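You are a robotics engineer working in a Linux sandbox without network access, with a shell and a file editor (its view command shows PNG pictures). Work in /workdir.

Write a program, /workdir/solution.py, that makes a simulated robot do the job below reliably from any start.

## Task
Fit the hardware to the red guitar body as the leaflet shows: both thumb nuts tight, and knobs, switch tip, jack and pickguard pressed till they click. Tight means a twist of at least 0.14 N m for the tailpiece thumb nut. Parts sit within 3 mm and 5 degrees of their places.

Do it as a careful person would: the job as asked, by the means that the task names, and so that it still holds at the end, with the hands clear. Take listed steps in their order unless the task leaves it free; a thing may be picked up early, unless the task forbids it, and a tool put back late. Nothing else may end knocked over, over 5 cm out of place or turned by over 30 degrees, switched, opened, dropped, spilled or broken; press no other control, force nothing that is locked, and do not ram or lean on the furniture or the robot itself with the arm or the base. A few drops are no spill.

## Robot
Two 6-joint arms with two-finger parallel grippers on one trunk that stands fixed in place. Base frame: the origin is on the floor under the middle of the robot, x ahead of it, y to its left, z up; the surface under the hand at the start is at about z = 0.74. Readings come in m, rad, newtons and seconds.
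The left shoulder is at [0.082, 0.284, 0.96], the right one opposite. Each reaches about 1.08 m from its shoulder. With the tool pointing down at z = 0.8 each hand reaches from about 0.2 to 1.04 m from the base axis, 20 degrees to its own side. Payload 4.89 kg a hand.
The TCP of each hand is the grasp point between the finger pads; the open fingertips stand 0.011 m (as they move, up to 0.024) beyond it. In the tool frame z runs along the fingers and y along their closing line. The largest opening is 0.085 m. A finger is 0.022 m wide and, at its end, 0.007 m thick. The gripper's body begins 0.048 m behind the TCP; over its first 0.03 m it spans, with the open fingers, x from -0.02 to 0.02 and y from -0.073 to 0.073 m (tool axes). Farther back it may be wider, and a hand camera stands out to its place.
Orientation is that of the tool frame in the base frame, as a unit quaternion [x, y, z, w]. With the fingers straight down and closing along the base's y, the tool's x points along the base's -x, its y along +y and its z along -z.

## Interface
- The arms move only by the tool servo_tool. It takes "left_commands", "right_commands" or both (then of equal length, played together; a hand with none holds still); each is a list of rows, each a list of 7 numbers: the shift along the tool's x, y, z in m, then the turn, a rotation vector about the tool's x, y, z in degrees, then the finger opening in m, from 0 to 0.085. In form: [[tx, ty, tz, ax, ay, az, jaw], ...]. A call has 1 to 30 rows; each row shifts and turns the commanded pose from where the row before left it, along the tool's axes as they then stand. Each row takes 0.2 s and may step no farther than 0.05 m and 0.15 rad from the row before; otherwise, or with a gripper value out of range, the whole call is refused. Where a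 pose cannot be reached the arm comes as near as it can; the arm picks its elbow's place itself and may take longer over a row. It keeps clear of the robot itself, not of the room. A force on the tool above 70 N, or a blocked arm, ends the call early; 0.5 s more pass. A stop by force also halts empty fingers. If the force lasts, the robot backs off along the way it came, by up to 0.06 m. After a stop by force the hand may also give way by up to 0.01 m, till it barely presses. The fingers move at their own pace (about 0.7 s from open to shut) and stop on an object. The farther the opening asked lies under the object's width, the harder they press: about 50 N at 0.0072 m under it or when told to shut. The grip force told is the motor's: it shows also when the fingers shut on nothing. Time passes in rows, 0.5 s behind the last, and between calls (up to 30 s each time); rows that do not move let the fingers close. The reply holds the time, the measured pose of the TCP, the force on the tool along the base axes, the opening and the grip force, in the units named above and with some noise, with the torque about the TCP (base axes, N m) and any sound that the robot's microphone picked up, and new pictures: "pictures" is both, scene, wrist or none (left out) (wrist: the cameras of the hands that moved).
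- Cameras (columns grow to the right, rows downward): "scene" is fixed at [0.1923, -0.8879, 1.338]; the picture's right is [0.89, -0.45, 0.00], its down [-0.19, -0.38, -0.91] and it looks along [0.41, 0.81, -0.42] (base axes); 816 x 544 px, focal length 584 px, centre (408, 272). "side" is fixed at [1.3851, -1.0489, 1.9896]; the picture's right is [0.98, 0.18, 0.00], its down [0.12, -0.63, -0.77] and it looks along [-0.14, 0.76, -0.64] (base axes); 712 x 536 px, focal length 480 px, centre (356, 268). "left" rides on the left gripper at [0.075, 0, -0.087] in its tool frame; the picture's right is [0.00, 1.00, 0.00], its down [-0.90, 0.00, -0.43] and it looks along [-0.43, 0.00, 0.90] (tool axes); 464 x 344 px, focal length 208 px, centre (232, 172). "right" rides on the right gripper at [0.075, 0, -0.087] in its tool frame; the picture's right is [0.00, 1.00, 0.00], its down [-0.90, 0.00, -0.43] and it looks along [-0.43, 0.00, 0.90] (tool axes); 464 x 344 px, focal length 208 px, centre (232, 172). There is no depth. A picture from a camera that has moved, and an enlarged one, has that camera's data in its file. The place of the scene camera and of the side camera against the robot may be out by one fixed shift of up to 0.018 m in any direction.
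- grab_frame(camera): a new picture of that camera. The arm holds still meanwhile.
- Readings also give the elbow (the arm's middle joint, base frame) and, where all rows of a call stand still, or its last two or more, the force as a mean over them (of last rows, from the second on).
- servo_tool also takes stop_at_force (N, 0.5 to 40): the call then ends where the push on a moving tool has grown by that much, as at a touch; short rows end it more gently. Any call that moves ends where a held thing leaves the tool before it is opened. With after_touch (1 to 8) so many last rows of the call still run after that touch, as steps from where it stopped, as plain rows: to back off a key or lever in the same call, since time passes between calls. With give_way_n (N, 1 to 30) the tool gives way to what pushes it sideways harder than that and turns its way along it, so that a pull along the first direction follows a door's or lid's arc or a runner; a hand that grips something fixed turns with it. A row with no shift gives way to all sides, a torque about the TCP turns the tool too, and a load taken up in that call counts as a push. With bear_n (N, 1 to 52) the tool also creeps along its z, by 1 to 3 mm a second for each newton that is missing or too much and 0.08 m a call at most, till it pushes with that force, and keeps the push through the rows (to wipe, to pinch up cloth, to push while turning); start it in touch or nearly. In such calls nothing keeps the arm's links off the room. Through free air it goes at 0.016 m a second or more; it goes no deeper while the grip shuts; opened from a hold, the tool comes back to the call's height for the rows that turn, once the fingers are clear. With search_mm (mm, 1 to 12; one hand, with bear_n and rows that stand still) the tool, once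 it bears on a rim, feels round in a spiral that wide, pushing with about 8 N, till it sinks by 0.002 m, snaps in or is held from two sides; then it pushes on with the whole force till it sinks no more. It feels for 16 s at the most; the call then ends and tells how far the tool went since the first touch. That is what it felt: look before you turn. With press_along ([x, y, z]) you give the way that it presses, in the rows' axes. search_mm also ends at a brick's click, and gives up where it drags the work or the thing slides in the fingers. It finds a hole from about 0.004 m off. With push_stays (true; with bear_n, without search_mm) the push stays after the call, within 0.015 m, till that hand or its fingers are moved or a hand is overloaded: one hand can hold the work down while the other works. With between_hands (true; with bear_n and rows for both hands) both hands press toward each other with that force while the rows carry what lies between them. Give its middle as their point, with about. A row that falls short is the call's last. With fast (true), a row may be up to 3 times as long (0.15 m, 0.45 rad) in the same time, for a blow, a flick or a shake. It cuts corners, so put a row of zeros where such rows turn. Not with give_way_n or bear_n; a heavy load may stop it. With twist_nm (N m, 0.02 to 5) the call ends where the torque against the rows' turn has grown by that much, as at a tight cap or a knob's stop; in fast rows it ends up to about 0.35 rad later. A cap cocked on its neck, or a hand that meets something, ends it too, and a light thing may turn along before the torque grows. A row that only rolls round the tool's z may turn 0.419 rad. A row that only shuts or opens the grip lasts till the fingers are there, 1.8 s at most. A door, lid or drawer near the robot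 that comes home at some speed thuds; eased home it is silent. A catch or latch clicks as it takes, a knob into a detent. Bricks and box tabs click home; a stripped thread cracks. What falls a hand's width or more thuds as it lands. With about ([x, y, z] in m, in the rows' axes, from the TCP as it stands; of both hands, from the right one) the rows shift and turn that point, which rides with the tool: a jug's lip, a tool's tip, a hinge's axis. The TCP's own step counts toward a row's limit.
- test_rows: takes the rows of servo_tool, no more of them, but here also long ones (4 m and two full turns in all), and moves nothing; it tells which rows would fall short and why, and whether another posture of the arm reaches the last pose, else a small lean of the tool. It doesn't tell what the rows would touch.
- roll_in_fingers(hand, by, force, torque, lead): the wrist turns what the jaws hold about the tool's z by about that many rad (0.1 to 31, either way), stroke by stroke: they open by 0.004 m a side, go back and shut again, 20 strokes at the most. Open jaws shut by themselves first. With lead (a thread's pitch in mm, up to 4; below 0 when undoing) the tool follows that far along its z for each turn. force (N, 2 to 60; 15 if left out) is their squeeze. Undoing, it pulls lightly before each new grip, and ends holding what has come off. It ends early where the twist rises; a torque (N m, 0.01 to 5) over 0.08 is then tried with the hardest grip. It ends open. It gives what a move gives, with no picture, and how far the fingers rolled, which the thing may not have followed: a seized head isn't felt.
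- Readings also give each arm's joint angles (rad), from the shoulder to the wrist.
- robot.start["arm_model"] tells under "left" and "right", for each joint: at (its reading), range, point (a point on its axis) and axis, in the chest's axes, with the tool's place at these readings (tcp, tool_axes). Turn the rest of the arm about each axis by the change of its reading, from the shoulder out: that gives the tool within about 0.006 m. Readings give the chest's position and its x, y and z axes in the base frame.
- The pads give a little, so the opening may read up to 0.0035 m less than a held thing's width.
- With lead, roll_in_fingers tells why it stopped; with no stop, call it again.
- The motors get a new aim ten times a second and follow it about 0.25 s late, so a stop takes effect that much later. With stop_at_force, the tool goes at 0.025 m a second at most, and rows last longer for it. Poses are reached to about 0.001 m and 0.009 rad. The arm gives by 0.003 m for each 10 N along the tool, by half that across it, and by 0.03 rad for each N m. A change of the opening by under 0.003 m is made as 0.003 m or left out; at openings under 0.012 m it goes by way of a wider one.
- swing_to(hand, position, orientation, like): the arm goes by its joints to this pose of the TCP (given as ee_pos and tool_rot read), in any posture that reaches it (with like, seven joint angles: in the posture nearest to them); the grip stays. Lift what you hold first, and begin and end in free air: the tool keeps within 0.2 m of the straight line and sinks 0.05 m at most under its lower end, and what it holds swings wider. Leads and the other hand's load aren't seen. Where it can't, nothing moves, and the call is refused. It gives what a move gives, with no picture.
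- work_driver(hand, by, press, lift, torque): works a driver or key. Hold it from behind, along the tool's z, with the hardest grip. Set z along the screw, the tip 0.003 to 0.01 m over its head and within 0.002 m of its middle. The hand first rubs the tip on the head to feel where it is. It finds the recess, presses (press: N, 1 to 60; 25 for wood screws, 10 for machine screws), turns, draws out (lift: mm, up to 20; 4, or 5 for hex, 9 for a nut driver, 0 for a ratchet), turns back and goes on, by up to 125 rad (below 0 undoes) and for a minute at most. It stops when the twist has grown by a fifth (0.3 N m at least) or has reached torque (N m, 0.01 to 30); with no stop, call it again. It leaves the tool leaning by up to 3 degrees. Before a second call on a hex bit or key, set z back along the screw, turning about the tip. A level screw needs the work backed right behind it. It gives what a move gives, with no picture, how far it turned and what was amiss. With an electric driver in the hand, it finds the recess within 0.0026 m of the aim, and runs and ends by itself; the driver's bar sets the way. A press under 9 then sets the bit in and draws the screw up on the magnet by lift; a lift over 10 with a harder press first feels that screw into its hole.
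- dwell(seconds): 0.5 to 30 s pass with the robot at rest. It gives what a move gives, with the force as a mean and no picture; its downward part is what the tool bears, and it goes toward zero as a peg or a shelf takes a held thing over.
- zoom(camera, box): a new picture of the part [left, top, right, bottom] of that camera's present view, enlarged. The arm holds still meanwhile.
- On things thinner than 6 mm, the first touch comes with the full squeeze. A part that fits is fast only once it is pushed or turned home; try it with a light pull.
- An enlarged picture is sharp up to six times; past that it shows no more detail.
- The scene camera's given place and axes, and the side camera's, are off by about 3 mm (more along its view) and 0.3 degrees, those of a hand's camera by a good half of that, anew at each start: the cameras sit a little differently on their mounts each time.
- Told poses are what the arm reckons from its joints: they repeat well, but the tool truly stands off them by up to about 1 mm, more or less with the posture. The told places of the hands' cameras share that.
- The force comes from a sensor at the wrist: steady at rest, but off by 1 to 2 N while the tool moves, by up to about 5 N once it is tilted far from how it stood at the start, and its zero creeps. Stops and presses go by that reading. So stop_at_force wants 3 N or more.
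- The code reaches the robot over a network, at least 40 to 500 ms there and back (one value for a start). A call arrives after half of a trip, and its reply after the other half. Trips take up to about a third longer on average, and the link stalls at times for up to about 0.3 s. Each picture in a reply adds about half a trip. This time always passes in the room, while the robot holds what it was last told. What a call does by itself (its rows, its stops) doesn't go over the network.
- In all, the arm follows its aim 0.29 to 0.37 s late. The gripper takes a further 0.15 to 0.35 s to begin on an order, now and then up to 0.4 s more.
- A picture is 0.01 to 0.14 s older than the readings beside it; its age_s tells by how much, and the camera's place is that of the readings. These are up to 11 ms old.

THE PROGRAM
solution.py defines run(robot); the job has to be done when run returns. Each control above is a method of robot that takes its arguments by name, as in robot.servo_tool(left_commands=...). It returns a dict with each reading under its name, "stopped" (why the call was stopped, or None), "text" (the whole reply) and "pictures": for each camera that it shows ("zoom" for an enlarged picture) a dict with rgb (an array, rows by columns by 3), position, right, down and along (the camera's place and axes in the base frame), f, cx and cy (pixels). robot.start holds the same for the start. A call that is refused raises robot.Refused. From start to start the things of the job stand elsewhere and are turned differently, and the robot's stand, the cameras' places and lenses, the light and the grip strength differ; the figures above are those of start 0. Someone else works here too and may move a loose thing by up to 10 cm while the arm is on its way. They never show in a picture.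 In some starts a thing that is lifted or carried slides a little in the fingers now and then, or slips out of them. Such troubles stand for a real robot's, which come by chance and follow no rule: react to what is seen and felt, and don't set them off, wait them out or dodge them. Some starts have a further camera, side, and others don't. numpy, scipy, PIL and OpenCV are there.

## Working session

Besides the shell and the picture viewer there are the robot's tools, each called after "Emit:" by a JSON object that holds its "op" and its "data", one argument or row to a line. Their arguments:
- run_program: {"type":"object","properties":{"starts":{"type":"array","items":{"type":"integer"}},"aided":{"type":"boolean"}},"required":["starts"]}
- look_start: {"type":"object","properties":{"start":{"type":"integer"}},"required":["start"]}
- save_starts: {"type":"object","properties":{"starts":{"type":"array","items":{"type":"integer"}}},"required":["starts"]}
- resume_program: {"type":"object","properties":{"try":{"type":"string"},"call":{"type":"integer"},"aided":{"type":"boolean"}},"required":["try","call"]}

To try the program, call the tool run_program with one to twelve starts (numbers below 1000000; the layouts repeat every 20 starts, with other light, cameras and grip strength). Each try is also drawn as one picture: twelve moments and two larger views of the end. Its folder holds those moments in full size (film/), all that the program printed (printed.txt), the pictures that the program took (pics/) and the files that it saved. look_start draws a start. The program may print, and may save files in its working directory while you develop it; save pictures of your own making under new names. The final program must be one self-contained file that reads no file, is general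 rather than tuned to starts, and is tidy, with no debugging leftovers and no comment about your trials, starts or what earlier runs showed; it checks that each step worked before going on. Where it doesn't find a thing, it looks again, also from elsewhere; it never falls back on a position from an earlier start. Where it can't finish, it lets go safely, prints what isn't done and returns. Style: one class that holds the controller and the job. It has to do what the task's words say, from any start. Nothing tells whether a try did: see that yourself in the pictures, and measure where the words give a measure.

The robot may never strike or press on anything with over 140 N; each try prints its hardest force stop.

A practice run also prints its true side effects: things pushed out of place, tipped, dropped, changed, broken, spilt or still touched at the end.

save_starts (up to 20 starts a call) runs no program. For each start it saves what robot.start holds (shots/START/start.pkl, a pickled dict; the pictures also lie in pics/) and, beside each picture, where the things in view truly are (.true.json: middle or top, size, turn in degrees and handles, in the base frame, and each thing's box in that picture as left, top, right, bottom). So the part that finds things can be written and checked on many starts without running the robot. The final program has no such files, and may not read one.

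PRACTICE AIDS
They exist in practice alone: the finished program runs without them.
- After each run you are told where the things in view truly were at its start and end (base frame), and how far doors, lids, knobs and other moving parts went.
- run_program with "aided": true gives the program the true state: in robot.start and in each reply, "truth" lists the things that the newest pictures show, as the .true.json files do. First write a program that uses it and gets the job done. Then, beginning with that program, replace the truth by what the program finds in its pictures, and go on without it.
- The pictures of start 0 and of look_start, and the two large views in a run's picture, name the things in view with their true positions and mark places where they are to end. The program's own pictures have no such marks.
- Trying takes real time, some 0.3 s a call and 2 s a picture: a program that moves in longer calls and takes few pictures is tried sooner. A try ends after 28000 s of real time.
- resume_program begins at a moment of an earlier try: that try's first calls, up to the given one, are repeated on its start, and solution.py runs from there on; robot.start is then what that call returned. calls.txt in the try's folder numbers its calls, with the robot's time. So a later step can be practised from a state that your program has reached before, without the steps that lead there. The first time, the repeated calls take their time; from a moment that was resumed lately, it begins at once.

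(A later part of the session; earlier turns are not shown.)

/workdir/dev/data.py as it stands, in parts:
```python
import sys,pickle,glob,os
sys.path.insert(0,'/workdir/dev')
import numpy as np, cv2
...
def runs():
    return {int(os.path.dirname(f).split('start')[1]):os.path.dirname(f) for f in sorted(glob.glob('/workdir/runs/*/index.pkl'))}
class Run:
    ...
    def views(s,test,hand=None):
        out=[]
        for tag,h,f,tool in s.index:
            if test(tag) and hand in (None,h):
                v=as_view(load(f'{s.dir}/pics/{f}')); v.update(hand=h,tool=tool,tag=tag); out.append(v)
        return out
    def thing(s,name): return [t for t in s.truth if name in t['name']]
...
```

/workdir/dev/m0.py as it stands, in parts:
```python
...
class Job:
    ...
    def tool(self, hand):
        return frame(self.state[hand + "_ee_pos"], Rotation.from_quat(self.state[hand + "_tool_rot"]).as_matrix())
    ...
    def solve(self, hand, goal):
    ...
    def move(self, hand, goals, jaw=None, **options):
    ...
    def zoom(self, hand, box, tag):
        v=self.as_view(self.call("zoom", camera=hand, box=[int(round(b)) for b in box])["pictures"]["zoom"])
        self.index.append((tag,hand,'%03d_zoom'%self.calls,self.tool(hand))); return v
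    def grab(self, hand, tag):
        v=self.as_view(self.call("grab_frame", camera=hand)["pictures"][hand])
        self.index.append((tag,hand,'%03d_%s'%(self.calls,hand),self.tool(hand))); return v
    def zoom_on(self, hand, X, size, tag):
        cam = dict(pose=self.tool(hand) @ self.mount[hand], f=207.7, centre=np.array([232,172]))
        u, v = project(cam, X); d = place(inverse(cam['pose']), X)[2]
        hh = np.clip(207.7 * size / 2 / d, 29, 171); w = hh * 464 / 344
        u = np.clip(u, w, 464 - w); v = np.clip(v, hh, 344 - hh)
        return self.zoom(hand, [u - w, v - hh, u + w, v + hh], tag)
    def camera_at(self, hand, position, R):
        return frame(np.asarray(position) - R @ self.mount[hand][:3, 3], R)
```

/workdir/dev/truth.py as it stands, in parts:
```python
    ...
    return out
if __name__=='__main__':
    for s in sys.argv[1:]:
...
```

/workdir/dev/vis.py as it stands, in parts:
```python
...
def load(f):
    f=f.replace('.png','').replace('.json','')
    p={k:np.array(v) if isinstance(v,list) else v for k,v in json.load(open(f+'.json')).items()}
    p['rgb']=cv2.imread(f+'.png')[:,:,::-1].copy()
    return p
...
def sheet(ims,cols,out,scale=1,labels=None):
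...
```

View /workdir/view/a.png

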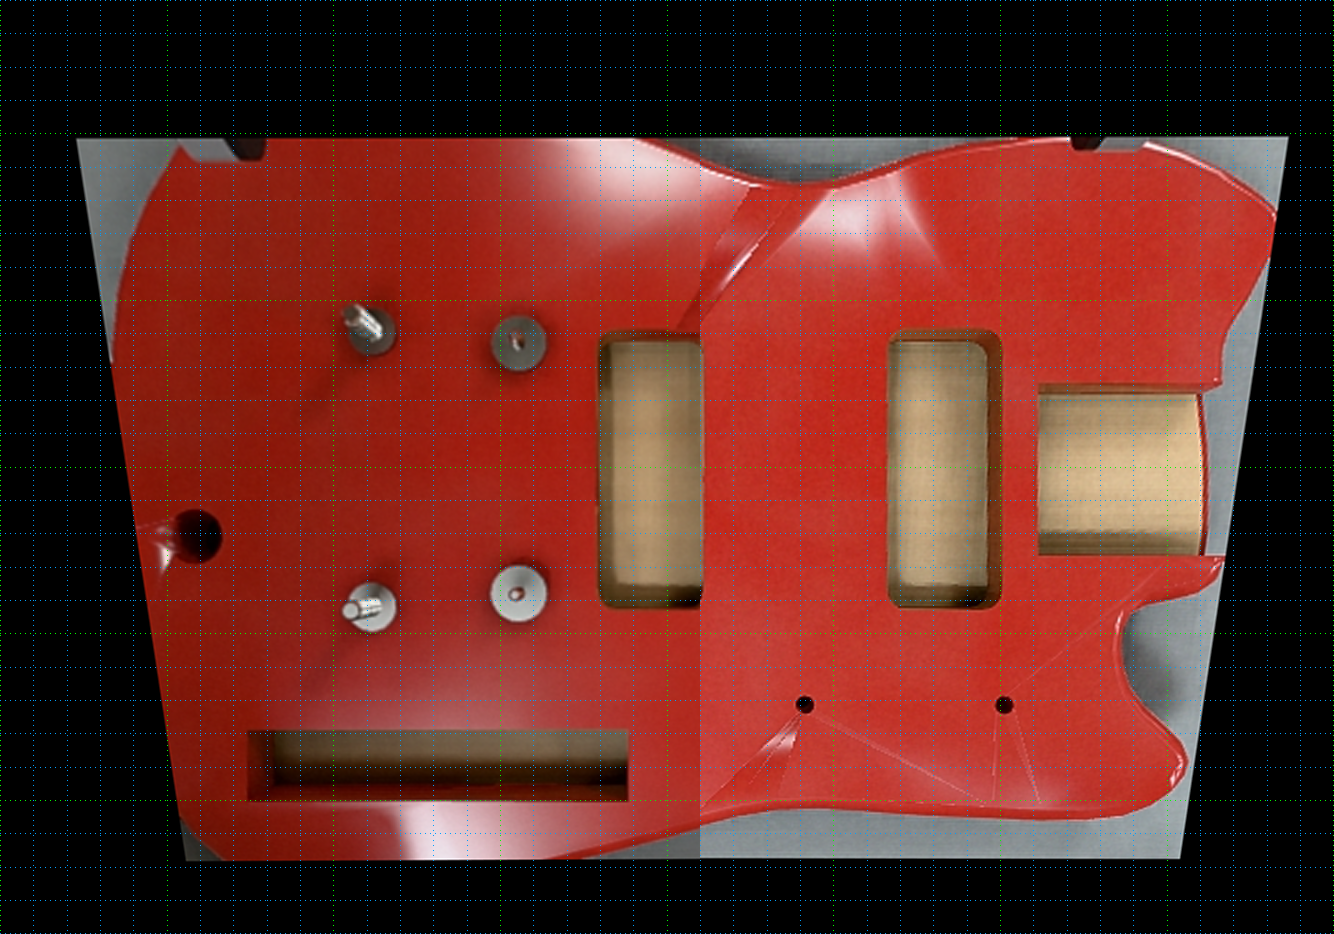

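```bash
cd /workdir; mkdir -p src; cat > src/a_geom.py <<'E'
"""Fits the hardware to the guitar body in the order of the leaflet.

Every part and the body have an edge model that is fitted to zoomed pictures
of the hand cameras. A part that lies badly is first set down upright. Each
part is measured again in the fingers, lowered onto its place under force
control, and checked by eye before the next one is taken.

Lengths are metres, except in the drawings of the parts, which are millimetres.
Poses are 4 x 4 matrices.
"""
import itertools
from types import SimpleNamespace

import cv2
import numpy as np
from scipy import ndimage
from scipy.spatial import ConvexHull, cKDTree
from scipy.spatial.transform import Rotation

MM = 0.001
HANDS = ("left", "right")
SIDE = {"left": 1, "right": -1}
UP = np.array([0.0, 0.0, 1.0])


# ---------------------------------------------------------------- geometry

def frame(position=(0, 0, 0), rotation=None):
    pose = np.eye(4)
    pose[:3, 3] = position
    if rotation is not None:
        pose[:3, :3] = rotation
    return pose


def spin(vector):
    return cv2.Rodrigues(np.array(vector, float))[0]


def rotvec(rotation):
    return Rotation.from_matrix(rotation).as_rotvec()


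def turn(axis, degrees):
    return spin(np.radians(degrees) * np.eye(3)["xyz".index(axis)])


def place(pose, points):
    return np.asarray(points) @ pose[:3, :3].T + pose[:3, 3]


def inverse(pose):
    return frame(-pose[:3, :3].T @ pose[:3, 3], pose[:3, :3].T)


def shifted(pose, shift):
    return frame(pose[:3, 3] + shift, pose[:3, :3])


def unit(vectors):
    vectors = np.asarray(vectors, float)
    return vectors / np.maximum(np.linalg.norm(vectors, axis=-1, keepdims=True), 1e-12)


def angle(a, b):
    return np.degrees(np.arccos(np.clip(unit(a) @ unit(b), -1, 1)))


def aligning(a, b):
    """The smallest rotation that takes direction a to direction b."""
    axis = np.cross(a, b)
    if np.linalg.norm(axis) < 1e-9:
        axis = np.cross(a, [0.6, 0.7, 0.4])
    return spin(unit(axis) * np.radians(angle(a, b)))


def pointing_down(yaw=0.0, tilt=0.0):
    """Tool axes with the fingers down, leant away from the camera's side by tilt."""
    return turn("z", yaw) @ turn("y", 180 - tilt)


def sphere_points(count):
    k = np.arange(count) + 0.5
    z, around = 1 - 2 * k / count, k * np.pi * (3 - np.sqrt(5))
    return np.c_[np.sqrt(1 - z * z) * np.cos(around), np.sqrt(1 - z * z) * np.sin(around), z]


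def project(view, points):
    local = place(inverse(view.pose), points)
    return view.f * local[..., :2] / np.maximum(local[..., 2:], 1e-3) + view.centre


def on_level(view, pixels, height):
    """Where the rays through these pixels meet the level plane at that height."""
    local = (np.asarray(pixels, float) - view.centre) / view.f
    rays = local @ view.pose[:3, :2].T + view.pose[:3, 2]
    return view.pose[:3, 3] + rays * (height - view.pose[2, 3]) / np.minimum(rays[..., 2:], -1e-3)


def sample(image, pixels):
    pixels = (pixels - 0.5).astype(np.float32)
    return cv2.remap(image, pixels[..., 0], pixels[..., 1], cv2.INTER_LINEAR,
                     borderMode=cv2.BORDER_REPLICATE)


def hull_planes(points):
    return np.unique(ConvexHull(points).equations.round(7), axis=0)


def moved_planes(pose, planes):
    normals = planes[:, :3] @ pose[:3, :3].T
    return np.c_[normals, planes[:, 3] - normals @ pose[:3, 3]]


def hidden(points, eye, planes, margin=0.0):
    """Which points a convex solid, grown by margin, hides from the eye."""
    start = points @ planes[:, :3].T + planes[:, 3] - margin
    rate = planes[:, :3] @ eye + planes[:, 3] - margin - start
    cut = -start / np.where(np.abs(rate) < 1e-12, 1e-12, rate)
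    enter = np.where(rate < 0, cut, 0.0).max(axis=1)
    leave = np.where(rate >= 0, cut, 1.0).min(axis=1)
    return np.maximum(enter, 0) < np.minimum(leave, 1)


E
cat > src/b_draw.py <<'E'
# ---------------------------------------------------------------- drawings

def circle(diameter, at=(0, 0), sides=None):
    sides = sides or (32 if diameter > 10 else 16)
    around = np.arange(sides) * 2 * np.pi / sides
    return np.c_[np.cos(around), np.sin(around)] * diameter / 2 + at


def oblong(length, width, radius=0.0, at=(0, 0)):
    corners = np.array([[1, 1], [-1, 1], [-1, -1], [1, -1]]) * [length / 2 - radius, width / 2 - radius]
    if not radius:
        return corners + at
    steps = 6 if radius > 7 else 3
    arcs = [(k + np.linspace(0, 1, steps + 1)) * np.pi / 2 for k in range(4)]
    return np.vstack([c + radius * np.c_[np.cos(a), np.sin(a)] for c, a in zip(corners, arcs)]) + at


def at_height(outline, z):
    return np.c_[outline, np.full(len(outline), float(z))]


def solid(*levels, sharp=None):
    """A body through outlines given as (z, outline) from below; sharp lists the rims that show."""
    rings = [at_height(outline, z) for z, outline in levels]
    ahead = [np.roll(ring, -1, axis=0) for ring in rings]
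    walls = [unit(np.cross(ahead[i] - rings[i], rings[i + 1] - rings[i])) for i in range(len(rings) - 1)]
    faces = [np.tile(-UP, (len(rings[0]), 1))] + walls + [np.tile(UP, (len(rings[0]), 1))]
    sharp = (0, len(rings) - 1) if sharp is None else sharp
    edges = [(ring, ahead[i], faces[i], faces[i + 1], np.full(len(ring), i in sharp))
             for i, ring in enumerate(rings)]
    for i, wall in enumerate(walls):
        before = np.roll(wall, 1, axis=0)
        edges.append((rings[i], rings[i + 1], before, wall, (before * wall).sum(axis=1) < 0.6))
    return SimpleNamespace(edges=edges, corners=np.vstack(rings), rings=rings)


def mark(outline, z, facing=1):
    """An outline that shows on a flat face, as the mouth of a hole does."""
    ring = at_height(outline, z)
    normal = np.tile(facing * UP, (len(ring), 1))
    edges = [(ring, np.roll(ring, -1, axis=0), normal, normal, np.ones(len(ring), bool))]
    return SimpleNamespace(edges=edges, corners=None)


def pocket(outline):
    """The rim of a cavity in the face z = 0."""
    ring = at_height(outline, 0)
    ahead = np.roll(ring, -1, axis=0)
    inward = unit(np.cross(UP, ahead - ring))
    edges = [(ring, ahead, np.tile(UP, (len(ring), 1)), inward, np.ones(len(ring), bool))]
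    return SimpleNamespace(edges=edges, corners=None)


def rod(diameter, low, high, at=(0, 0), sides=None, sharp=None):
    outline = circle(diameter, at, sides)
    return solid((low, outline), (high, outline), sharp=sharp)


def block(outline, low, high, sharp=None):
    return solid((low, outline), (high, outline), sharp=sharp)


def edge_model(pieces, spacing=1.5):
    """Points along all edges of a drawing, each with its direction and its two faces."""
    columns = []
    for owner, piece in enumerate(pieces):
        for start, end, first, second, crease in piece.edges:
            length = np.linalg.norm(end - start, axis=1)
            count = np.ceil(length / spacing - 0.2).astype(int).clip(1)
            k = np.repeat(np.arange(len(start)), count)
            share = np.concatenate([(np.arange(n) + 0.5) / n for n in count])[:, None]
            columns.append(((start[k] + share * (end - start)[k]) * MM, unit(end - start)[k], first[k],
                            second[k], crease[k], (length / count)[k] * MM, np.full(len(k), owner)))
    names = ("points", "tangents", "first", "second", "crease", "length", "owner")
    model = SimpleNamespace(**{n: np.concatenate(c) for n, c in zip(names, zip(*columns))})
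    model.solids = {i: hull_planes(p.corners * MM) for i, p in enumerate(pieces) if p.corners is not None}
    return model


def visible_edges(model, eye, blockers=()):
    """Indices of the model's points that show as edges from the eye (model axes)."""
    sight = unit(eye - model.points)
    first, second = (sight * model.first).sum(axis=1), (sight * model.second).sum(axis=1)
    shows = ((first > 0) != (second > 0)) | (model.crease & (np.minimum(first, second) > 0.15))
    shows &= np.abs((sight * model.tangents).sum(axis=1)) < 0.97
    index = np.flatnonzero(shows)
    for owner, planes in model.solids.items():
        index = index[(model.owner[index] == owner) | ~hidden(model.points[index], eye, planes, -0.15 * MM)]
    for planes in blockers:
        index = index[~hidden(model.points[index], eye, planes)]
    return index


def fingertip_reach(opening):
    """How far the fingertips stand beyond the TCP."""
    return np.sqrt(0.057 ** 2 - (opening / 2 - 0.006) ** 2) - 0.0331


def hand_boxes(opening):
    """The hand as boxes (low corner, high corner) in tool axes; the first four are the fingers."""
    inner, tip = opening / 2 / MM, fingertip_reach(opening) / MM
    halves = [((-11, inner, tip - 37.5), (11, inner + 7, tip)),
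              ((-8, inner + 7, tip - 37.5), (8, inner + 13.5, tip - 6)),
              ((-20, inner, tip - 62), (20, inner + 33, tip - 37))]
    boxes = [np.sort(np.array(half) * [1, sign, 1], axis=0) for half in halves for sign in (1, -1)]
    boxes += [((-20, -74, -110), (20, 74, -48)), ((-56, -38, -135), (38, 38, -86)),
              ((38, -15, -135), (99, 15, -86)), ((-44, -44, -300), (44, 44, -135))]
    return np.array(boxes, float) * MM


def box_planes(box):
    return np.r_[np.c_[-np.eye(3), box[0]], np.c_[np.eye(3), -box[1]]]


E
cat > src/d_fit.py <<'E'
    # ------------------------------------------------------------ fitting models to pictures

    @staticmethod
    def smoothed(view, step):
        if step not in view.blurred:
            view.blurred[step] = cv2.GaussianBlur(view.rgb.astype(np.float32), (0, 0), 0.75 * step)
        return view.blurred[step]

    @staticmethod
    def edges_in(view, model, pose):
        """Indices of the model's edge points that lie in the picture and show."""
        back = inverse(pose)
        blockers = [moved_planes(back, planes) for planes in view.blockers]
        index = visible_edges(model, place(back, view.pose[:3, 3]), blockers)
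        pixels = project(view, place(pose, model.points[index]))
        return index[((pixels > 3) & (pixels < np.array(view.rgb.shape[1::-1]) - 3)).all(axis=1)]

    def match_edges(self, view, model, pose, index, reach):
        """Looks across each model edge, as far as reach, for the picture's edge.

        Gives the points, their gaps to the edges found (m), the gaps' gradients
        with respect to the points, and how clear each edge is (0 to 1).
        """
        points = place(pose, model.points[index])
        local = place(inverse(view.pose), points)
        pixels = project(view, points)
        along = unit(project(view, points + 1e-4 * model.tangents[index] @ pose[:3, :3].T) - pixels)
        across = along[:, ::-1] * [1, -1]
        grain = local[:, 2] / view.f
        span = max(reach / np.median(grain), 2.0)
        step = int(2 ** np.clip(np.round(np.log2(span / 7)), 0, 3))
        offsets = np.arange(-np.ceil(span / step) - 2, np.ceil(span / step) + 3) * step
        line = pixels[:, None] + offsets[:, None] * across[:, None]
        image = self.smoothed(view, step)
        profile = sum(sample(image, line + k * step * along[:, None]) for k in (-1.5, 0, 1.5)) / 3
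        light = np.linalg.norm(profile[:, 1:-1], axis=2)
        slope = np.linalg.norm(profile[:, 2:] - profile[:, :-2], axis=2) / np.sqrt(0.25 + light / 300)
        left, middle, right = slope[:, :-2], slope[:, 1:-1], slope[:, 2:]
        clear = np.where((middle >= left) & (middle > right), middle ** 2 / (middle ** 2 + 14 ** 2), 0)
        bias = np.exp(-1.5 * (offsets[2:-2] / span) ** 2) * (middle + 1) ** 0.15
        best = np.arange(len(points)), (clear * bias).argmax(axis=1)
        bend = np.minimum(left[best] - 2 * middle[best] + right[best], -1e-6)
        found = offsets[2:-2][best[1]] + step * np.clip(0.5 * (left[best] - right[best]) / bend, -0.5, 0.5)
        gradient = np.c_[across, -(across * local[:, :2]).sum(axis=1) / local[:, 2]] @ view.pose[:3, :3].T
        return SimpleNamespace(points=points, gap=found * grain, gradient=gradient, clear=clear[best],
                               length=model.length[index], grain=grain)

    @staticmethod
    def normal_equations(match, jacobian, reach):
        """Robust least squares terms; each 4 mm of edge counts as one reading."""
        noise = 0.3 * reach + 0.3 * match.grain
        weight = match.clear * match.length / (4 * MM) / noise ** 2 / (1 + (match.gap / noise) ** 2) ** 1.5
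        return jacobian.T @ (jacobian * weight[:, None]), jacobian.T @ (weight * match.gap)

    def fit(self, model, pose, views, reaches=(2.5, 1.6, 1.0, 0.6, 0.4), prior=None):
        """Refines a pose by the pictures' edges.

        prior is (pose, axes, spreads): the expected pose, and its spread in three
        shifts (mm) and three turns (degrees) about those axes.
        """
        expected, axes, spreads = prior or (pose, np.eye(3), (8, 8, 8, 20, 20, 20))
        scaled = np.kron(np.eye(2), axes.T) / (np.array(spreads) * np.repeat([MM, np.pi / 180], 3))[:, None]
        stiffness = scaled.T @ scaled
        for reach in reaches:
            shown = [self.edges_in(view, model, pose) for view in views]
            for _ in range(3):
                error = np.r_[expected[:3, 3] - pose[:3, 3], rotvec(expected[:3, :3] @ pose[:3, :3].T)]
                lhs, rhs = stiffness.copy(), stiffness @ error
                for view, index in zip(views, shown):
                    if len(index):
                        match = self.match_edges(view, model, pose, index, reach * MM)
                        jacobian = np.c_[match.gradient, np.cross(match.points - pose[:3, 3], match.gradient)]
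                        a, b = self.normal_equations(match, jacobian, reach * MM)
                        lhs, rhs = lhs + a, rhs + b
                change = 1.3 * np.linalg.solve(lhs, rhs)
                pose = frame(pose[:3, 3] + change[:3], spin(change[3:]) @ pose[:3, :3])
        return pose

    def agreement(self, model, pose, views):
        """The share of the model's visible edges that the pictures confirm, and their length per view."""
        confirmed = total = 0.0
        for view in views:
            index = self.edges_in(view, model, pose)
            if len(index):
                match = self.match_edges(view, model, pose, index, 0.5 * MM)
                near = np.exp(-0.5 * (match.gap / (0.2 * MM + 0.55 * match.grain)) ** 2)
                confirmed += (match.length * match.clear * near).sum()
                total += match.length.sum()
        return confirmed / max(total, 1e-9), total / len(views)

E
cat > dev/pfit.py <<'E'
import sys; sys.path.insert(0,'/workdir/dev')
import data, copy
from data import Run, sheet, flat
exec(open('/workdir/src/a_geom.py').read()+open('/workdir/src/b_draw.py').read()+'class J:\n'+open('/workdir/src/d_fit.py').read())
j=J()
def mk(v,C=None):
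    return SimpleNamespace(rgb=v['rgb'],told=v['pose'],pose=v['pose'] if C is None else v['pose']@C,f=v['f'],centre=v['centre'],blurred={},hand=v['hand'],tag=v['tag'],tool=v['tool'],
        blockers=[moved_planes(v['tool'],box_planes(b+np.array([[-1.5e-3]*3,[1.5e-3]*3]))) for b in hand_boxes(0.085)[:7]])
def draw(v,model,pose,scale=2,crop=None,col=(0,255,0)):
    im=cv2.resize(v.rgb,None,fx=scale,fy=scale,interpolation=cv2.INTER_CUBIC)
    for u in project(v,place(pose,model.points[j.edges_in(v,model,pose)])): cv2.circle(im,(int((u[0]*scale-.5)*16),int((u[1]*scale-.5)*16)),14,col,-1,cv2.LINE_AA,4)
    return im
def pjac(fn,P,names,spacing):
    m=edge_model(fn(**P),spacing); D=[]
    for n in names:
        for e in (1e-4,-1e-4):
            m2=edge_model(fn(**{**P,n:P[n]+e}),spacing)
            if len(m2.points)==len(m.points): break
        D.append((m2.points-m.points)/e)
    return m,np.array(D)
def pfit(fn,P,names,groups,reaches,spacing=1.5,spread=(8,8,8,20,20,20),calib=False):
    """groups: list of dict(pose,views,[C]) ; fits shape parameters jointly"""
    P=dict(P); K=len(names)
    for reach in reaches:
        m,D=pjac(fn,P,names,spacing)
        L=np.eye(K)/2.0**2; Rr=np.zeros(K); keep=[]
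        for g in groups:
            n=12 if calib else 6
            sp=np.array(g.get('spread',spread))*np.repeat([MM,np.pi/180],3)
            A=np.zeros((n+K,n+K)); b=np.zeros(n+K); A[:6,:6]=np.diag(1/sp**2)
            if calib:
                s=np.repeat([1.5*MM,0.003],3); A[6:12,6:12]=np.diag(1/s**2); b[6:12]=-np.r_[g['C'][:3,3],rotvec(g['C'][:3,:3])]/s**2
            for v in g['views']:
                idx=j.edges_in(v,m,g['pose'])
                if not len(idx): continue
                mt=j.match_edges(v,m,g['pose'],idx,reach*MM)
                Jc=[mt.gradient,np.cross(mt.points-g['pose'][:3,3],mt.gradient)]
                if calib: Jc+=[-mt.gradient@v.pose[:3,:3],-np.cross(mt.points-v.pose[:3,3],mt.gradient)@v.pose[:3,:3]]
                Jc.append(np.einsum('knc,nc->nk',D[:,idx],mt.gradient@g['pose'][:3,:3]) if K else np.zeros((len(idx),0)))
                a,bb=j.normal_equations(mt,np.hstack(Jc),reach*MM); A+=a; b+=bb
            Ai=np.linalg.inv(A[:n,:n]); L+=A[n:,n:]-A[n:,:n]@Ai@A[:n,n:]; Rr+=b[n:]-A[n:,:n]@Ai@b[:n]; keep.append((Ai,A[:n,n:],b[:n]))
        dp=np.linalg.solve(L,Rr) if K else np.zeros(0)
        for n_,d in zip(names,dp): P[n_]+=d
        for g,(Ai,B,b) in zip(groups,keep):
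            c=Ai@(b-B@dp); g['pose']=frame(g['pose'][:3,3]+c[:3],spin(c[3:6])@g['pose'][:3,:3])
            if calib:
                g['C']=g['C']@frame(c[6:9],spin(c[9:]))
                for v in g['views']: v.pose=v.told@g['C']
    return P
def show(P): print({k:round(float(v),2) for k,v in P.items()})
E
cat > dev/fitbody.py <<'E'
exec(open('/workdir/dev/pfit.py').read())
import pickle
def body(c1,c2,cw,cl,cr,px,py,pd,ph,sx,sy,sd,sh,st,pt,jx,jy,jd,g1,g2,gy,gd,kx,ky,kl,kw,nx,nw,rd,rp):
    P=[pocket(oblong(cw,cl,cr,(c1,0))),pocket(oblong(cw,cl,cr,(c2,0))),pocket(oblong(kl,kw,0,(kx,ky))),
       mark(circle(jd,(jx,jy)),0),mark(circle(gd,(g1,gy)),0),mark(circle(gd,(g2,gy)),0)]
    n=pocket(oblong(44,nw,0,(nx+22,0))); n.edges=[tuple(a[:3] for a in n.edges[0])]; P.append(n)
    for s in (1,-1):
        P+=[mark(circle(pd,(px,s*py)),ph),mark(circle(sd,(sx,s*sy)),sh),rod(rd,sh,st,(sx,s*sy),sharp=()),rod(rp,ph,pt,(px,s*py),sharp=())]
    return P
P=dict(c1=-4,c2=84,cw=34.6,cl=84.6,cr=5,px=-44,py=37,pd=16,ph=3,sx=-88,sy=41,sd=14.5,sh=1.5,st=21,pt=12,jx=-141.5,jy=-20,jd=16,g1=42,g2=102,gy=-72,gd=5.2,kx=-68.5,ky=-90,kl=114,kw=21,nx=112,nw=52,rd=6,rp=4)
if __name__=='__main__':
  G=[]
  for s in data.runs():
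    r=Run(s); B=np.array(r.thing('body')[0]['centre'])
    for h in HANDS:
        G.append(dict(s=s,h=h,B=B,pose=frame([B[0]+0.001,B[1]+0.005,0.7885],turn('z',-90)),C=np.eye(4),views=[mk(v) for v in r.views(lambda t:t[0]=='cal',h)],mount=r.mount[h]))
  sp=(8,8,8,0.5,0.5,5)
  pfit(body,P,[],G,[4,3,2,2,1.5],2.5,sp,True)
  P=pfit(body,P,[k for k in P if k!='sx'],G,[2,1.5,1.5,1,1,1,0.7,0.7,0.7,0.7],2.5,sp,True); show(P)
  m=edge_model(body(**P),2.5)
  for g in G:
    M=g['mount']@g['C']
    print(g['s'],g['h'][0],len(g['views']),(g['pose'][:3,3]-g['B'])*1e3,np.degrees(rotvec(g['pose'][:3,:3]@turn('z',90))).round(2),'C',(g['C'][:3,3]*1e3).round(1),np.degrees(rotvec(g['C'][:3,:3])).round(2),'M',(M[:3,3]*1e3).round(1),'%.2f'%j.agreement(m,g['pose'],g['views'])[0])
  for g in G[:2]:
    for v in g['views']: print(((j.fit(m,g['pose'],[v],(1,0.7))[:3,3]-g['pose'][:3,3])*1e3).round(2),end=' ')
    print()
  pickle.dump({(g['s'],g['h']):(g['C'],g['pose']) for g in G},open('/workdir/dev/cal.pkl','wb'))
  sheet([draw(v,m,G[0]['pose']) for v in G[0]['views'][:4]],2,'/workdir/view/a.png')
E
time python3 dev/fitbody.py
```

```text
{'c1': -3.69, 'c2': 86.6, 'cw': 34.76, 'cl': 84.89, 'cr': 6.32, 'px': -43.92, 'py': 37.12, 'pd': 16.53, 'ph': 5.25, 'sx': -88.0, 'sy': 41.19, 'sd': 14.39, 'sh': 3.44, 'st': 21.51, 'pt': 14.85, 'jx': -142.4, 'jy': -20.02, 'jd': 15.87, 'g1': 44.48, 'g2': 104.79, 'gy': -71.31, 'gd': 4.49, 'kx': -69.1, 'ky': -89.24, 'kl': 114.73, 'kw': 21.47, 'nx': 114.84, 'nw': 51.92, 'rd': 6.01, 'rp': 3.8}
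0 l 5 [1.1512 4.6376 7.6223] [ 0.08  0.04 -0.26] C [-0.5  0.5 -0.1] [-0.09 -0.07  0.28] M [ 73.9  -1.1 -88.1] 0.86
0 r 5 [0.0582 4.5456 7.3554] [-0.09 -0.17 -0.14] C [-2.3 -1.7 -0.1] [-0.2  -0.17 -0.  ] M [ 77.8  -2.9 -86.6] 0.87
19 l 5 [0.6727 5.2181 7.9542] [ 0.02 -0.07 -0.19] C [-0.3  1.  -4.4] [-0.12  0.16  0.16] M [ 76.9  -0.8 -92.3] 0.88
19 r 4 [1.1186 6.6739 8.0823] [ 0.12 -0.15 -0.25] C [ 0.2  1.9 -0. ] [0.11 0.09 0.26] M [ 73.6   1.1 -88.4] 0.86
22 l 5 [0.5918 6.4189 7.8346] [ 0.07 -0.17  0.23] C [ 0.5 -0.3 -3.4] [-0.11  0.22 -0.07] M [ 77.6   0.3 -90.5] 0.83
22 r 5 [1.6739 6.9456 8.2049] [ 0.23 -0.23 -0.21] C [ 0.7 -0.7  1.3] [ 0.01 -0.02  0.25] M [ 75.1   1.7 -86.1] 0.83
23 l 4 [0.1813 6.7072 8.0426] [0.05 0.14 0.12] C [-1.7  1.1 -2.6] [ 0.13  0.01 -0.13] M [ 75.8  -1.1 -90.6] 0.90
23 r 4 [0.4001 6.7761 8.6279] [0.1  0.24 0.12] C [ 0.1  1.2 -1.2] [-0.18  0.04 -0.13] M [ 73.8   0.7 -89.2] 0.90
24 l 5 [0.4375 6.4164 7.6875] [-0.09 -0.07  0.5 ] C [-0.9 -3.8 -1.8] [-0.18  0.18 -0.36] M [ 80.2  -0.2 -87.9] 0.84
24 r 5 [1.6466 7.2162 6.6064] [-0.04 -0.05  0.12] C [ 0.3  1.8 -0.8] [-0.09  0.09 -0.  ] M [ 73.    1.3 -89.1] 0.85
25 l 3 [0.368  4.9548 8.2467] [ 0.09 -0.12 -0.08] C [ 0.6  1.6 -2.5] [0.05 0.06 0.04] M [ 75.4   0.6 -90.7] 0.87
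25 r 4 [1.597  7.0003 8.4092] [ 0.11 -0.07 -0.2 ] C [-1.3 -0.7  2.9] [0.11 0.05 0.17] M [ 73.8  -0.4 -84.5] 0.91
26 l 5 [-0.4289  6.2858  8.2753] [0.14 0.16 0.13] C [-0.4  1.   1.8] [-0.03  0.19 -0.08] M [ 74.1  -0.1 -86.7] 0.90
26 r 5 [0.9508 7.4521 7.1864] [ 0.2   0.05 -0.06] C [-1.4  1.1 -0.8] [ 0.09 -0.01 -0.01] M [ 73.7  -0.3 -88.9] 0.84
28 l 5 [0.1815 7.1012 7.9164] [-0.05  0.15  0.73] C [-1.6 -1.2 -1.2] [ 0.09  0.44 -0.6 ] M [ 77.7  -1.8 -88.5] 0.86
28 r 5 [1.4286 7.2674 8.2653] [ 0.14 -0.11 -0.01] C [-0.9 -0.8 -2.4] [-0.05 -0.08 -0.04] M [ 76.8  -0.1 -89. ] 0.89
34 l 5 [0.5877 5.2042 8.2733] [ 0.11 -0.03  0.08] C [-0.   0.5 -1.2] [-0.11  0.1   0.06] M [ 75.4  -1.3 -89.1] 0.85
34 r 4 [-0.1488  6.9819  8.8604] [ 0.17 -0.15 -0.08] C [ 1.8  0.4 -1.9] [-0.14  0.09 -0.  ] M [ 76.5   2.5 -89.5] 0.84
35 l 5 [1.0007 7.0898 9.5197] [ 0.08 -0.12  0.01] C [-1.   1.2  0. ] [-0.09  0.08 -0.  ] M [ 74.4  -0.2 -88.3] 0.85
35 r 5 [2.4364 6.7033 8.6214] [ 0.05 -0.29 -0.16] C [ 1.1  0.1 -1.2] [-0.08 -0.06  0.17] M [ 74.6   1.5 -88.8] 0.85
37 l 4 [1.5828 5.4388 9.727 ] [-0.01  0.08 -0.06] C [-0.1  1.7  2.8] [-0.16 -0.13  0.07] M [ 71.4   0.2 -85.8] 0.91
37 r 5 [0.7007 5.3247 8.1223] [ 0.14 -0.04  0.05] C [ 0.1  1.5 -3.6] [ 0.01 -0.02  0.09] M [ 75.6  -0.7 -91.2] 0.88
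38 l 5 [0.419  6.5301 7.9573] [ 0.12 -0.05  0.19] C [ 1.9 -0.9 -2.5] [-0.12 -0.09 -0.01] M [ 77.9   2.4 -89.8] 0.87
38 r 5 [1.8676 6.9617 7.8962] [ 0.09 -0.13  0.11] C [ 0.9  0.1 -0.6] [-0.14 -0.01  0.  ] M [ 74.5   1.5 -88. ] 0.87
[-0.01 -0.11 -0.1 ] [-0.12 -0.14  0.21] [ 0.22  0.05 -0.16] [-0.02  0.02 -0.06] [-0.05  0.08 -0.01] 
[-0.01  0.23 -0.17] [ 0.01 -0.07 -0.03] [ 0.47 -0.04 -0.09] [-0.04  0.07 -0.08] [ 0.02 -0.26 -0.16] 
real	0m7.319s
user	0m7.814s
sys	0m0.291s
```

```bash
cd /workdir; cat > dev/fitfing.py <<'E'
exec(open('/workdir/dev/pfit.py').read())
import pickle
cal=pickle.load(open('/workdir/dev/cal.pkl','rb'))
def fing(w,t,inner,tip):
    return [block(oblong(w,t,0,(0,s*(inner+t/2))),tip-30,tip) for s in (1,-1)]
P=dict(w=22,t=7,inner=42.6,tip=10.7)
m=edge_model(fing(**P)); ims=[]
for s in list(data.runs())[:6]:
    r=Run(s)
    for h in HANDS:
        vs=[mk(v,cal[s,h][0]) for v in r.views(lambda t:t[0]=='frame',h)]
        for v in vs: v.blockers=[]
        v=vs[3]; v.rgb=(255*(v.rgb/255.)**0.6).astype(np.uint8)
        im=draw(v,m,v.tool,5)
        ims.append(np.hstack([im[195*5:275*5,100*5:165*5],im[195*5:275*5,300*5:365*5]]))
sheet(ims,3,'/workdir/view/a.png',0.9)
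E
python3 dev/fitfing.py
```

```text
(no output)
```

View /workdir/view/a.png

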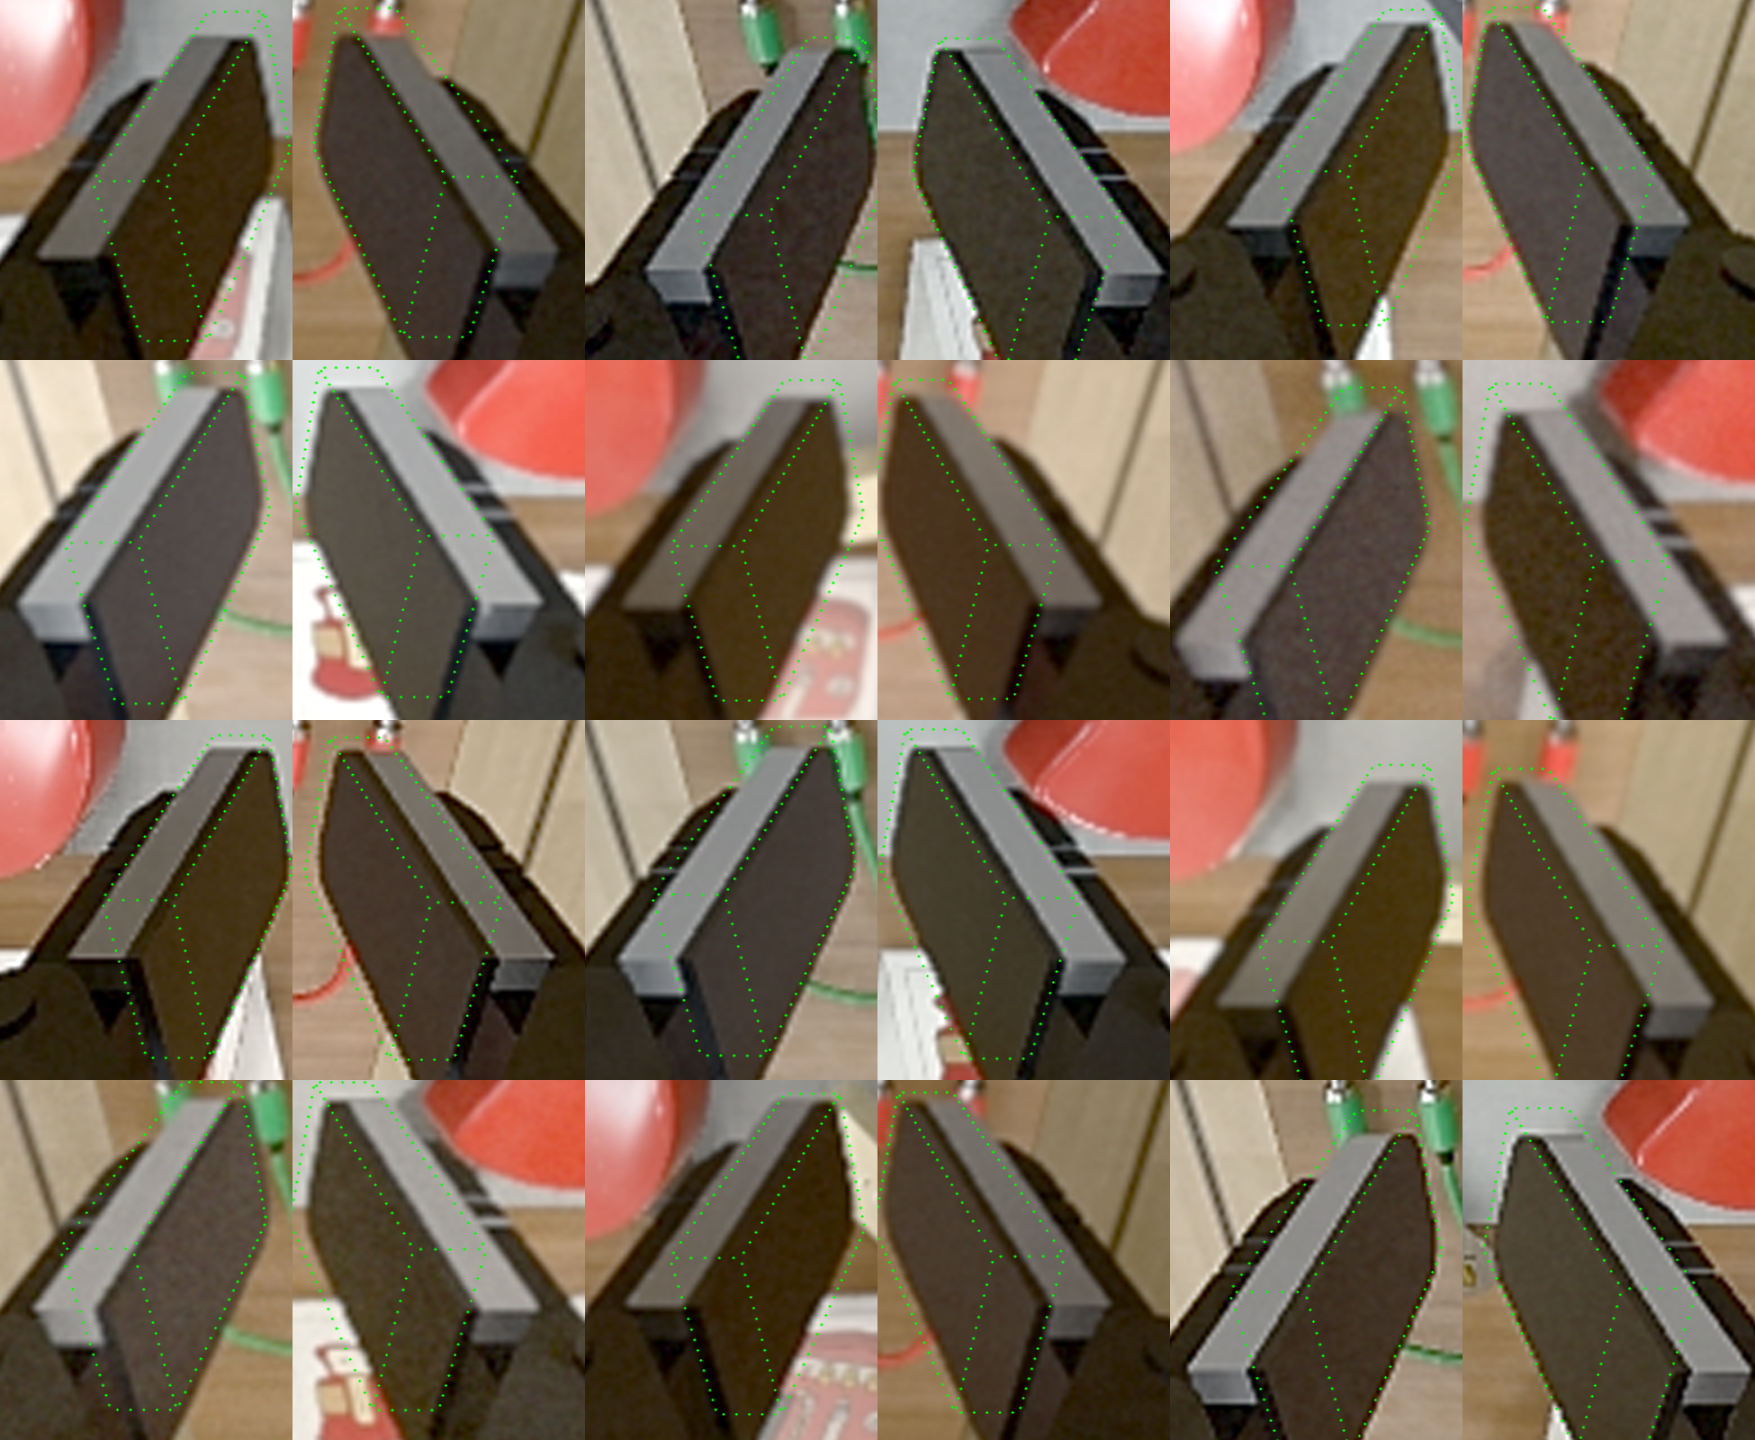

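```bash
cd /workdir; python3 - <<'E'
import sys; sys.path.insert(0,'/workdir/dev')
from data import *
L=[(28,'bridge'),(26,'jack'),(37,'jack'),(38,'plate'),(34,'guard'),(35,'guard'),(24,'stop tail'),(19,'switch')]
ims=[]
for s,n in L: ims+=[v['rgb'][::-1,::-1] for v in Run(s).views(lambda t:t[0]=='part' and n in t[1])][:2]
sheet(ims,4,'view/a.png')
E
```

```text
(no output)
```

View /workdir/view/a.png

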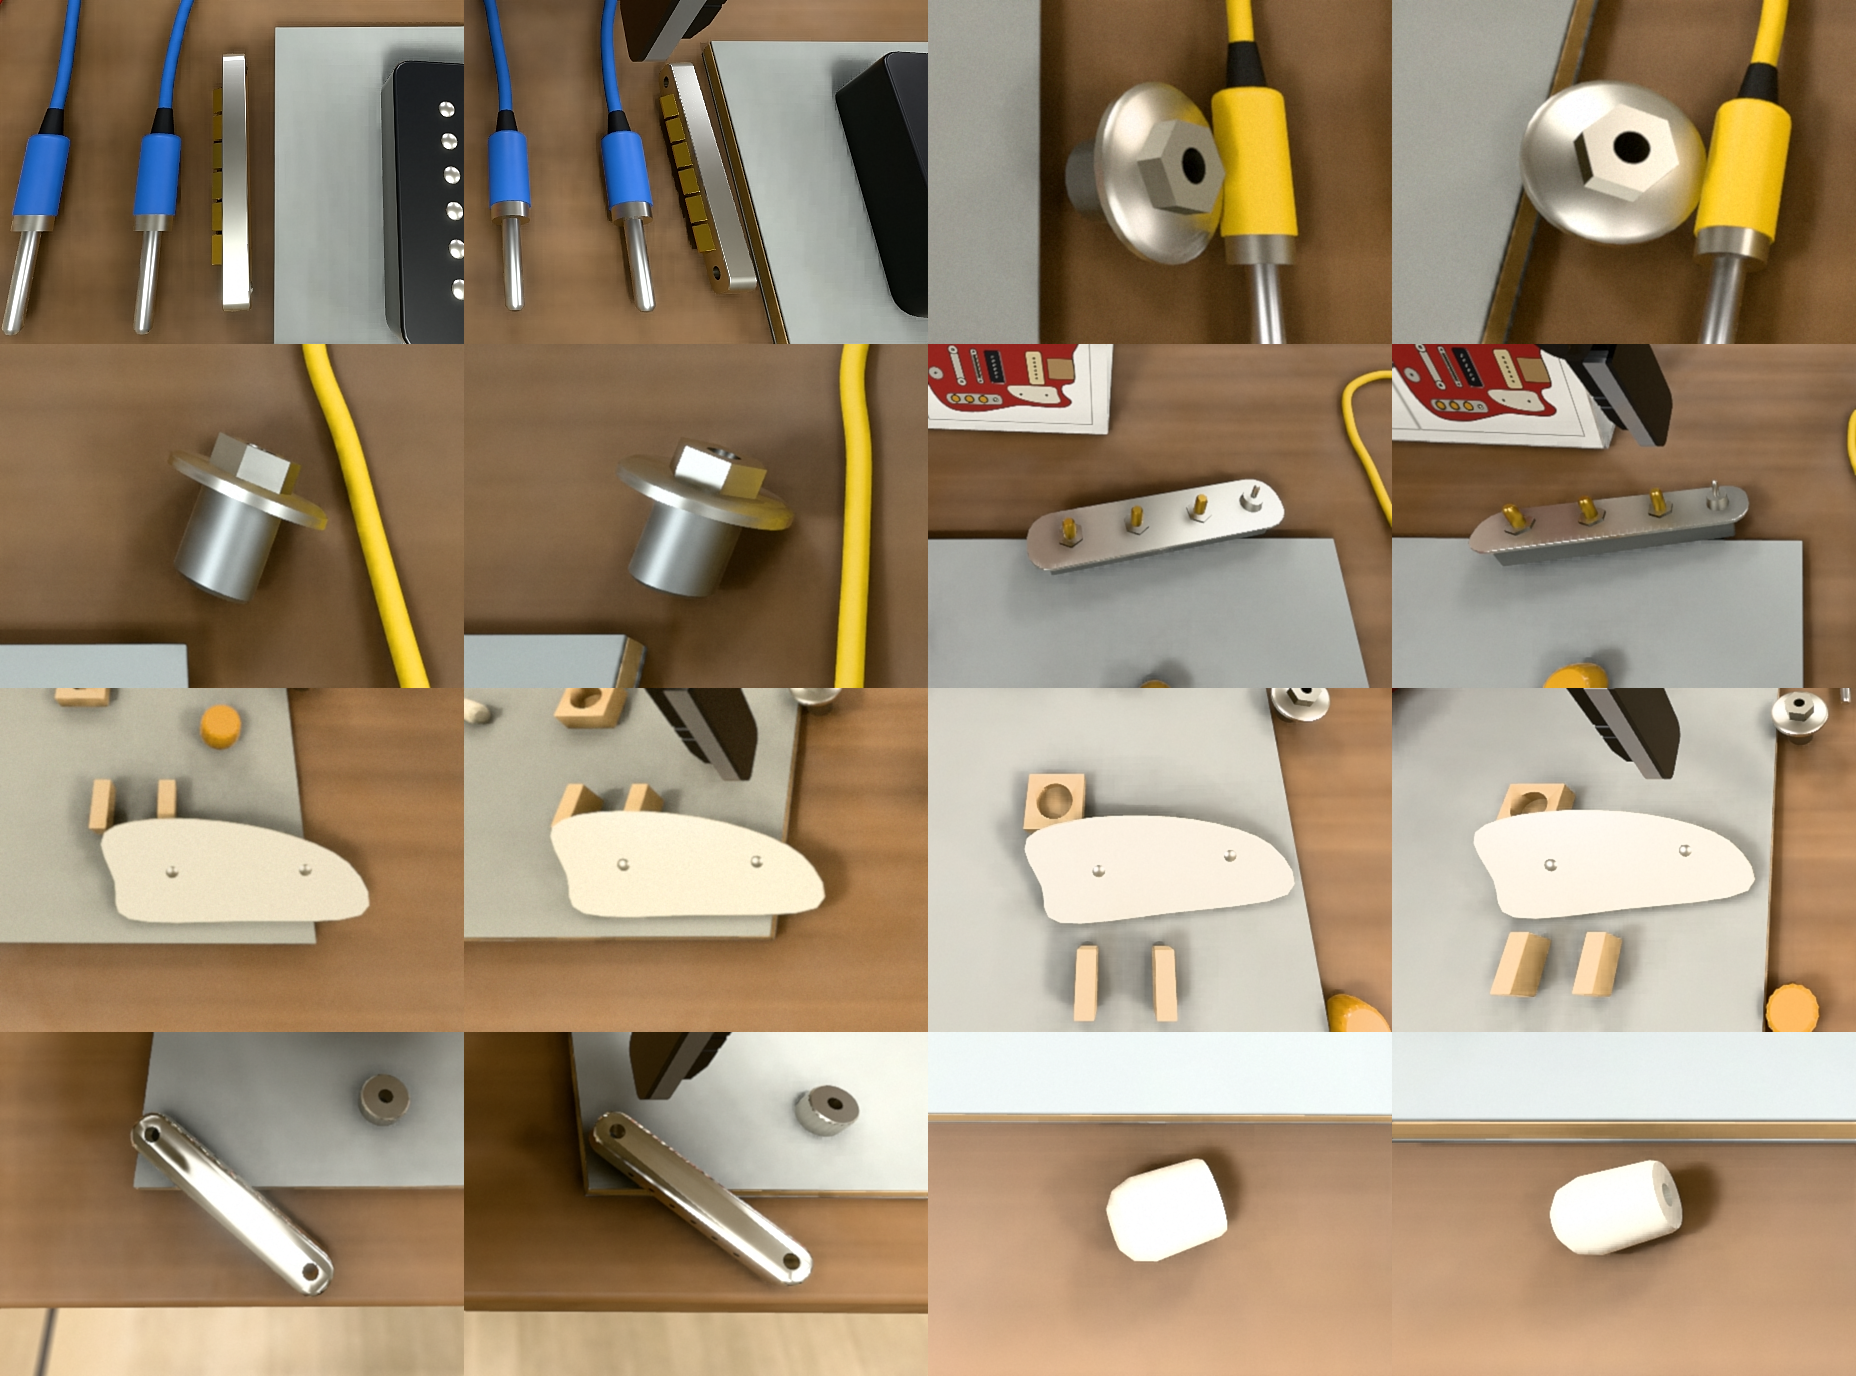

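```bash
cd /workdir; cat > dev/collect2.py <<'E'
import pickle
def run(robot):
    j=Job(robot)
    T={}
    def note():
        for t in j.state.get('truth',[]):
            if 'size' in t: T[(t['name'],round(t['centre'][0],2),round(t['centre'][1],2))]=t
    note()
    park={h:frame([0.45,0.55*SIDE[h],1.08],pointing_down()) for h in HANDS}
    j.move('left',[frame([0.65,0.1,1.08],pointing_down())]); j.move('right',[park['right']]); j.grab('left','first'); note()
    b=[t for t in T.values() if 'body' in t['name']]
    B=np.array(b[0]['centre']); B[2]=0.787
    for h in HANDS:
        sg=SIDE[h]
        for k,(yaw,tilt,dy) in enumerate(((0,-10,0.03),(0,35,0.05),(-80,-5,0.06),(80,25,0.06),(140,0,0.06))):
            R=pointing_down(yaw*sg,tilt); X=B+[-0.02,dy*sg*0.5,0]
            G=j.camera_at(h,X-0.25*(R@[-np.sin(0.2),0,np.cos(0.2)]),R)
            if j.move(h,[G]):
                j.zoom_on(h,X,0.2,('cal',k)); note()
                if k in (0,1):
                    j.zoom(h,[80,192,188,272],('finger',k)); j.zoom(h,[276,192,384,272],('finger',k))
        j.move(h,[frame(B+[0.0,-0.035,0.1],pointing_down())],0.022)
        j.move(h,[frame(B+[0.0,-0.035,0.03],pointing_down())],0.022)
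        j.state.update(robot.servo_tool(**{h+'_commands':[[0,0,0.001,0,0,0,0.022]]*14},stop_at_force=4))
        print(h,'touch',j.tool(h)[:3,3],j.state[h+'_force'])
        j.move(h,[frame(B+[0.0,-0.035,0.15],pointing_down())],0.085)
        seen=set()
        parts=[t for t in T.values() if t['centre'][1]*sg>(B[1]-0.07)*sg and not any(w in t['name'] for w in('patch','guitar')) and max(t['size'])<0.14]
        for t in sorted(parts,key=lambda t:t['centre'][0]):
            X=np.array(t['centre'])
            if (t['name'],t['tilt']) in seen or 'black' in t['name']: continue
            seen.add((t['name'],t['tilt']))
            for k,(yaw,tilt) in enumerate(((0,-10),(0,48),(-70*sg,45),(-130*sg,35),(50*sg,20))):
                R=pointing_down(yaw,tilt)
                G=j.camera_at(h,X-0.24*(R@[-np.sin(0.36),0,np.cos(0.36)]),R)
                if j.solve(h,G) is None or (X[0]>B[0]+0.1 and k>2): continue
                up=lambda A:frame([A[0,3],A[1,3],max(A[2,3],0.93)],A[:3,:3])
                if j.move(h,[up(j.tool(h)),up(G),G]): j.zoom_on(h,X,max(t['size'])*1.05+0.008,('part',t['name'],tuple(t['centre']),k))
        j.move(h,[frame(j.tool(h)[:3,3]+[-0.05,0,0.1],j.tool(h)[:3,:3]),park[h]])
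    pickle.dump(dict(index=j.index,truth=list(T.values()),mount=j.mount),open('index.pkl','wb'))
E
cat dev/m0.py dev/collect2.py > solution.py
```

```text
(no output)
```

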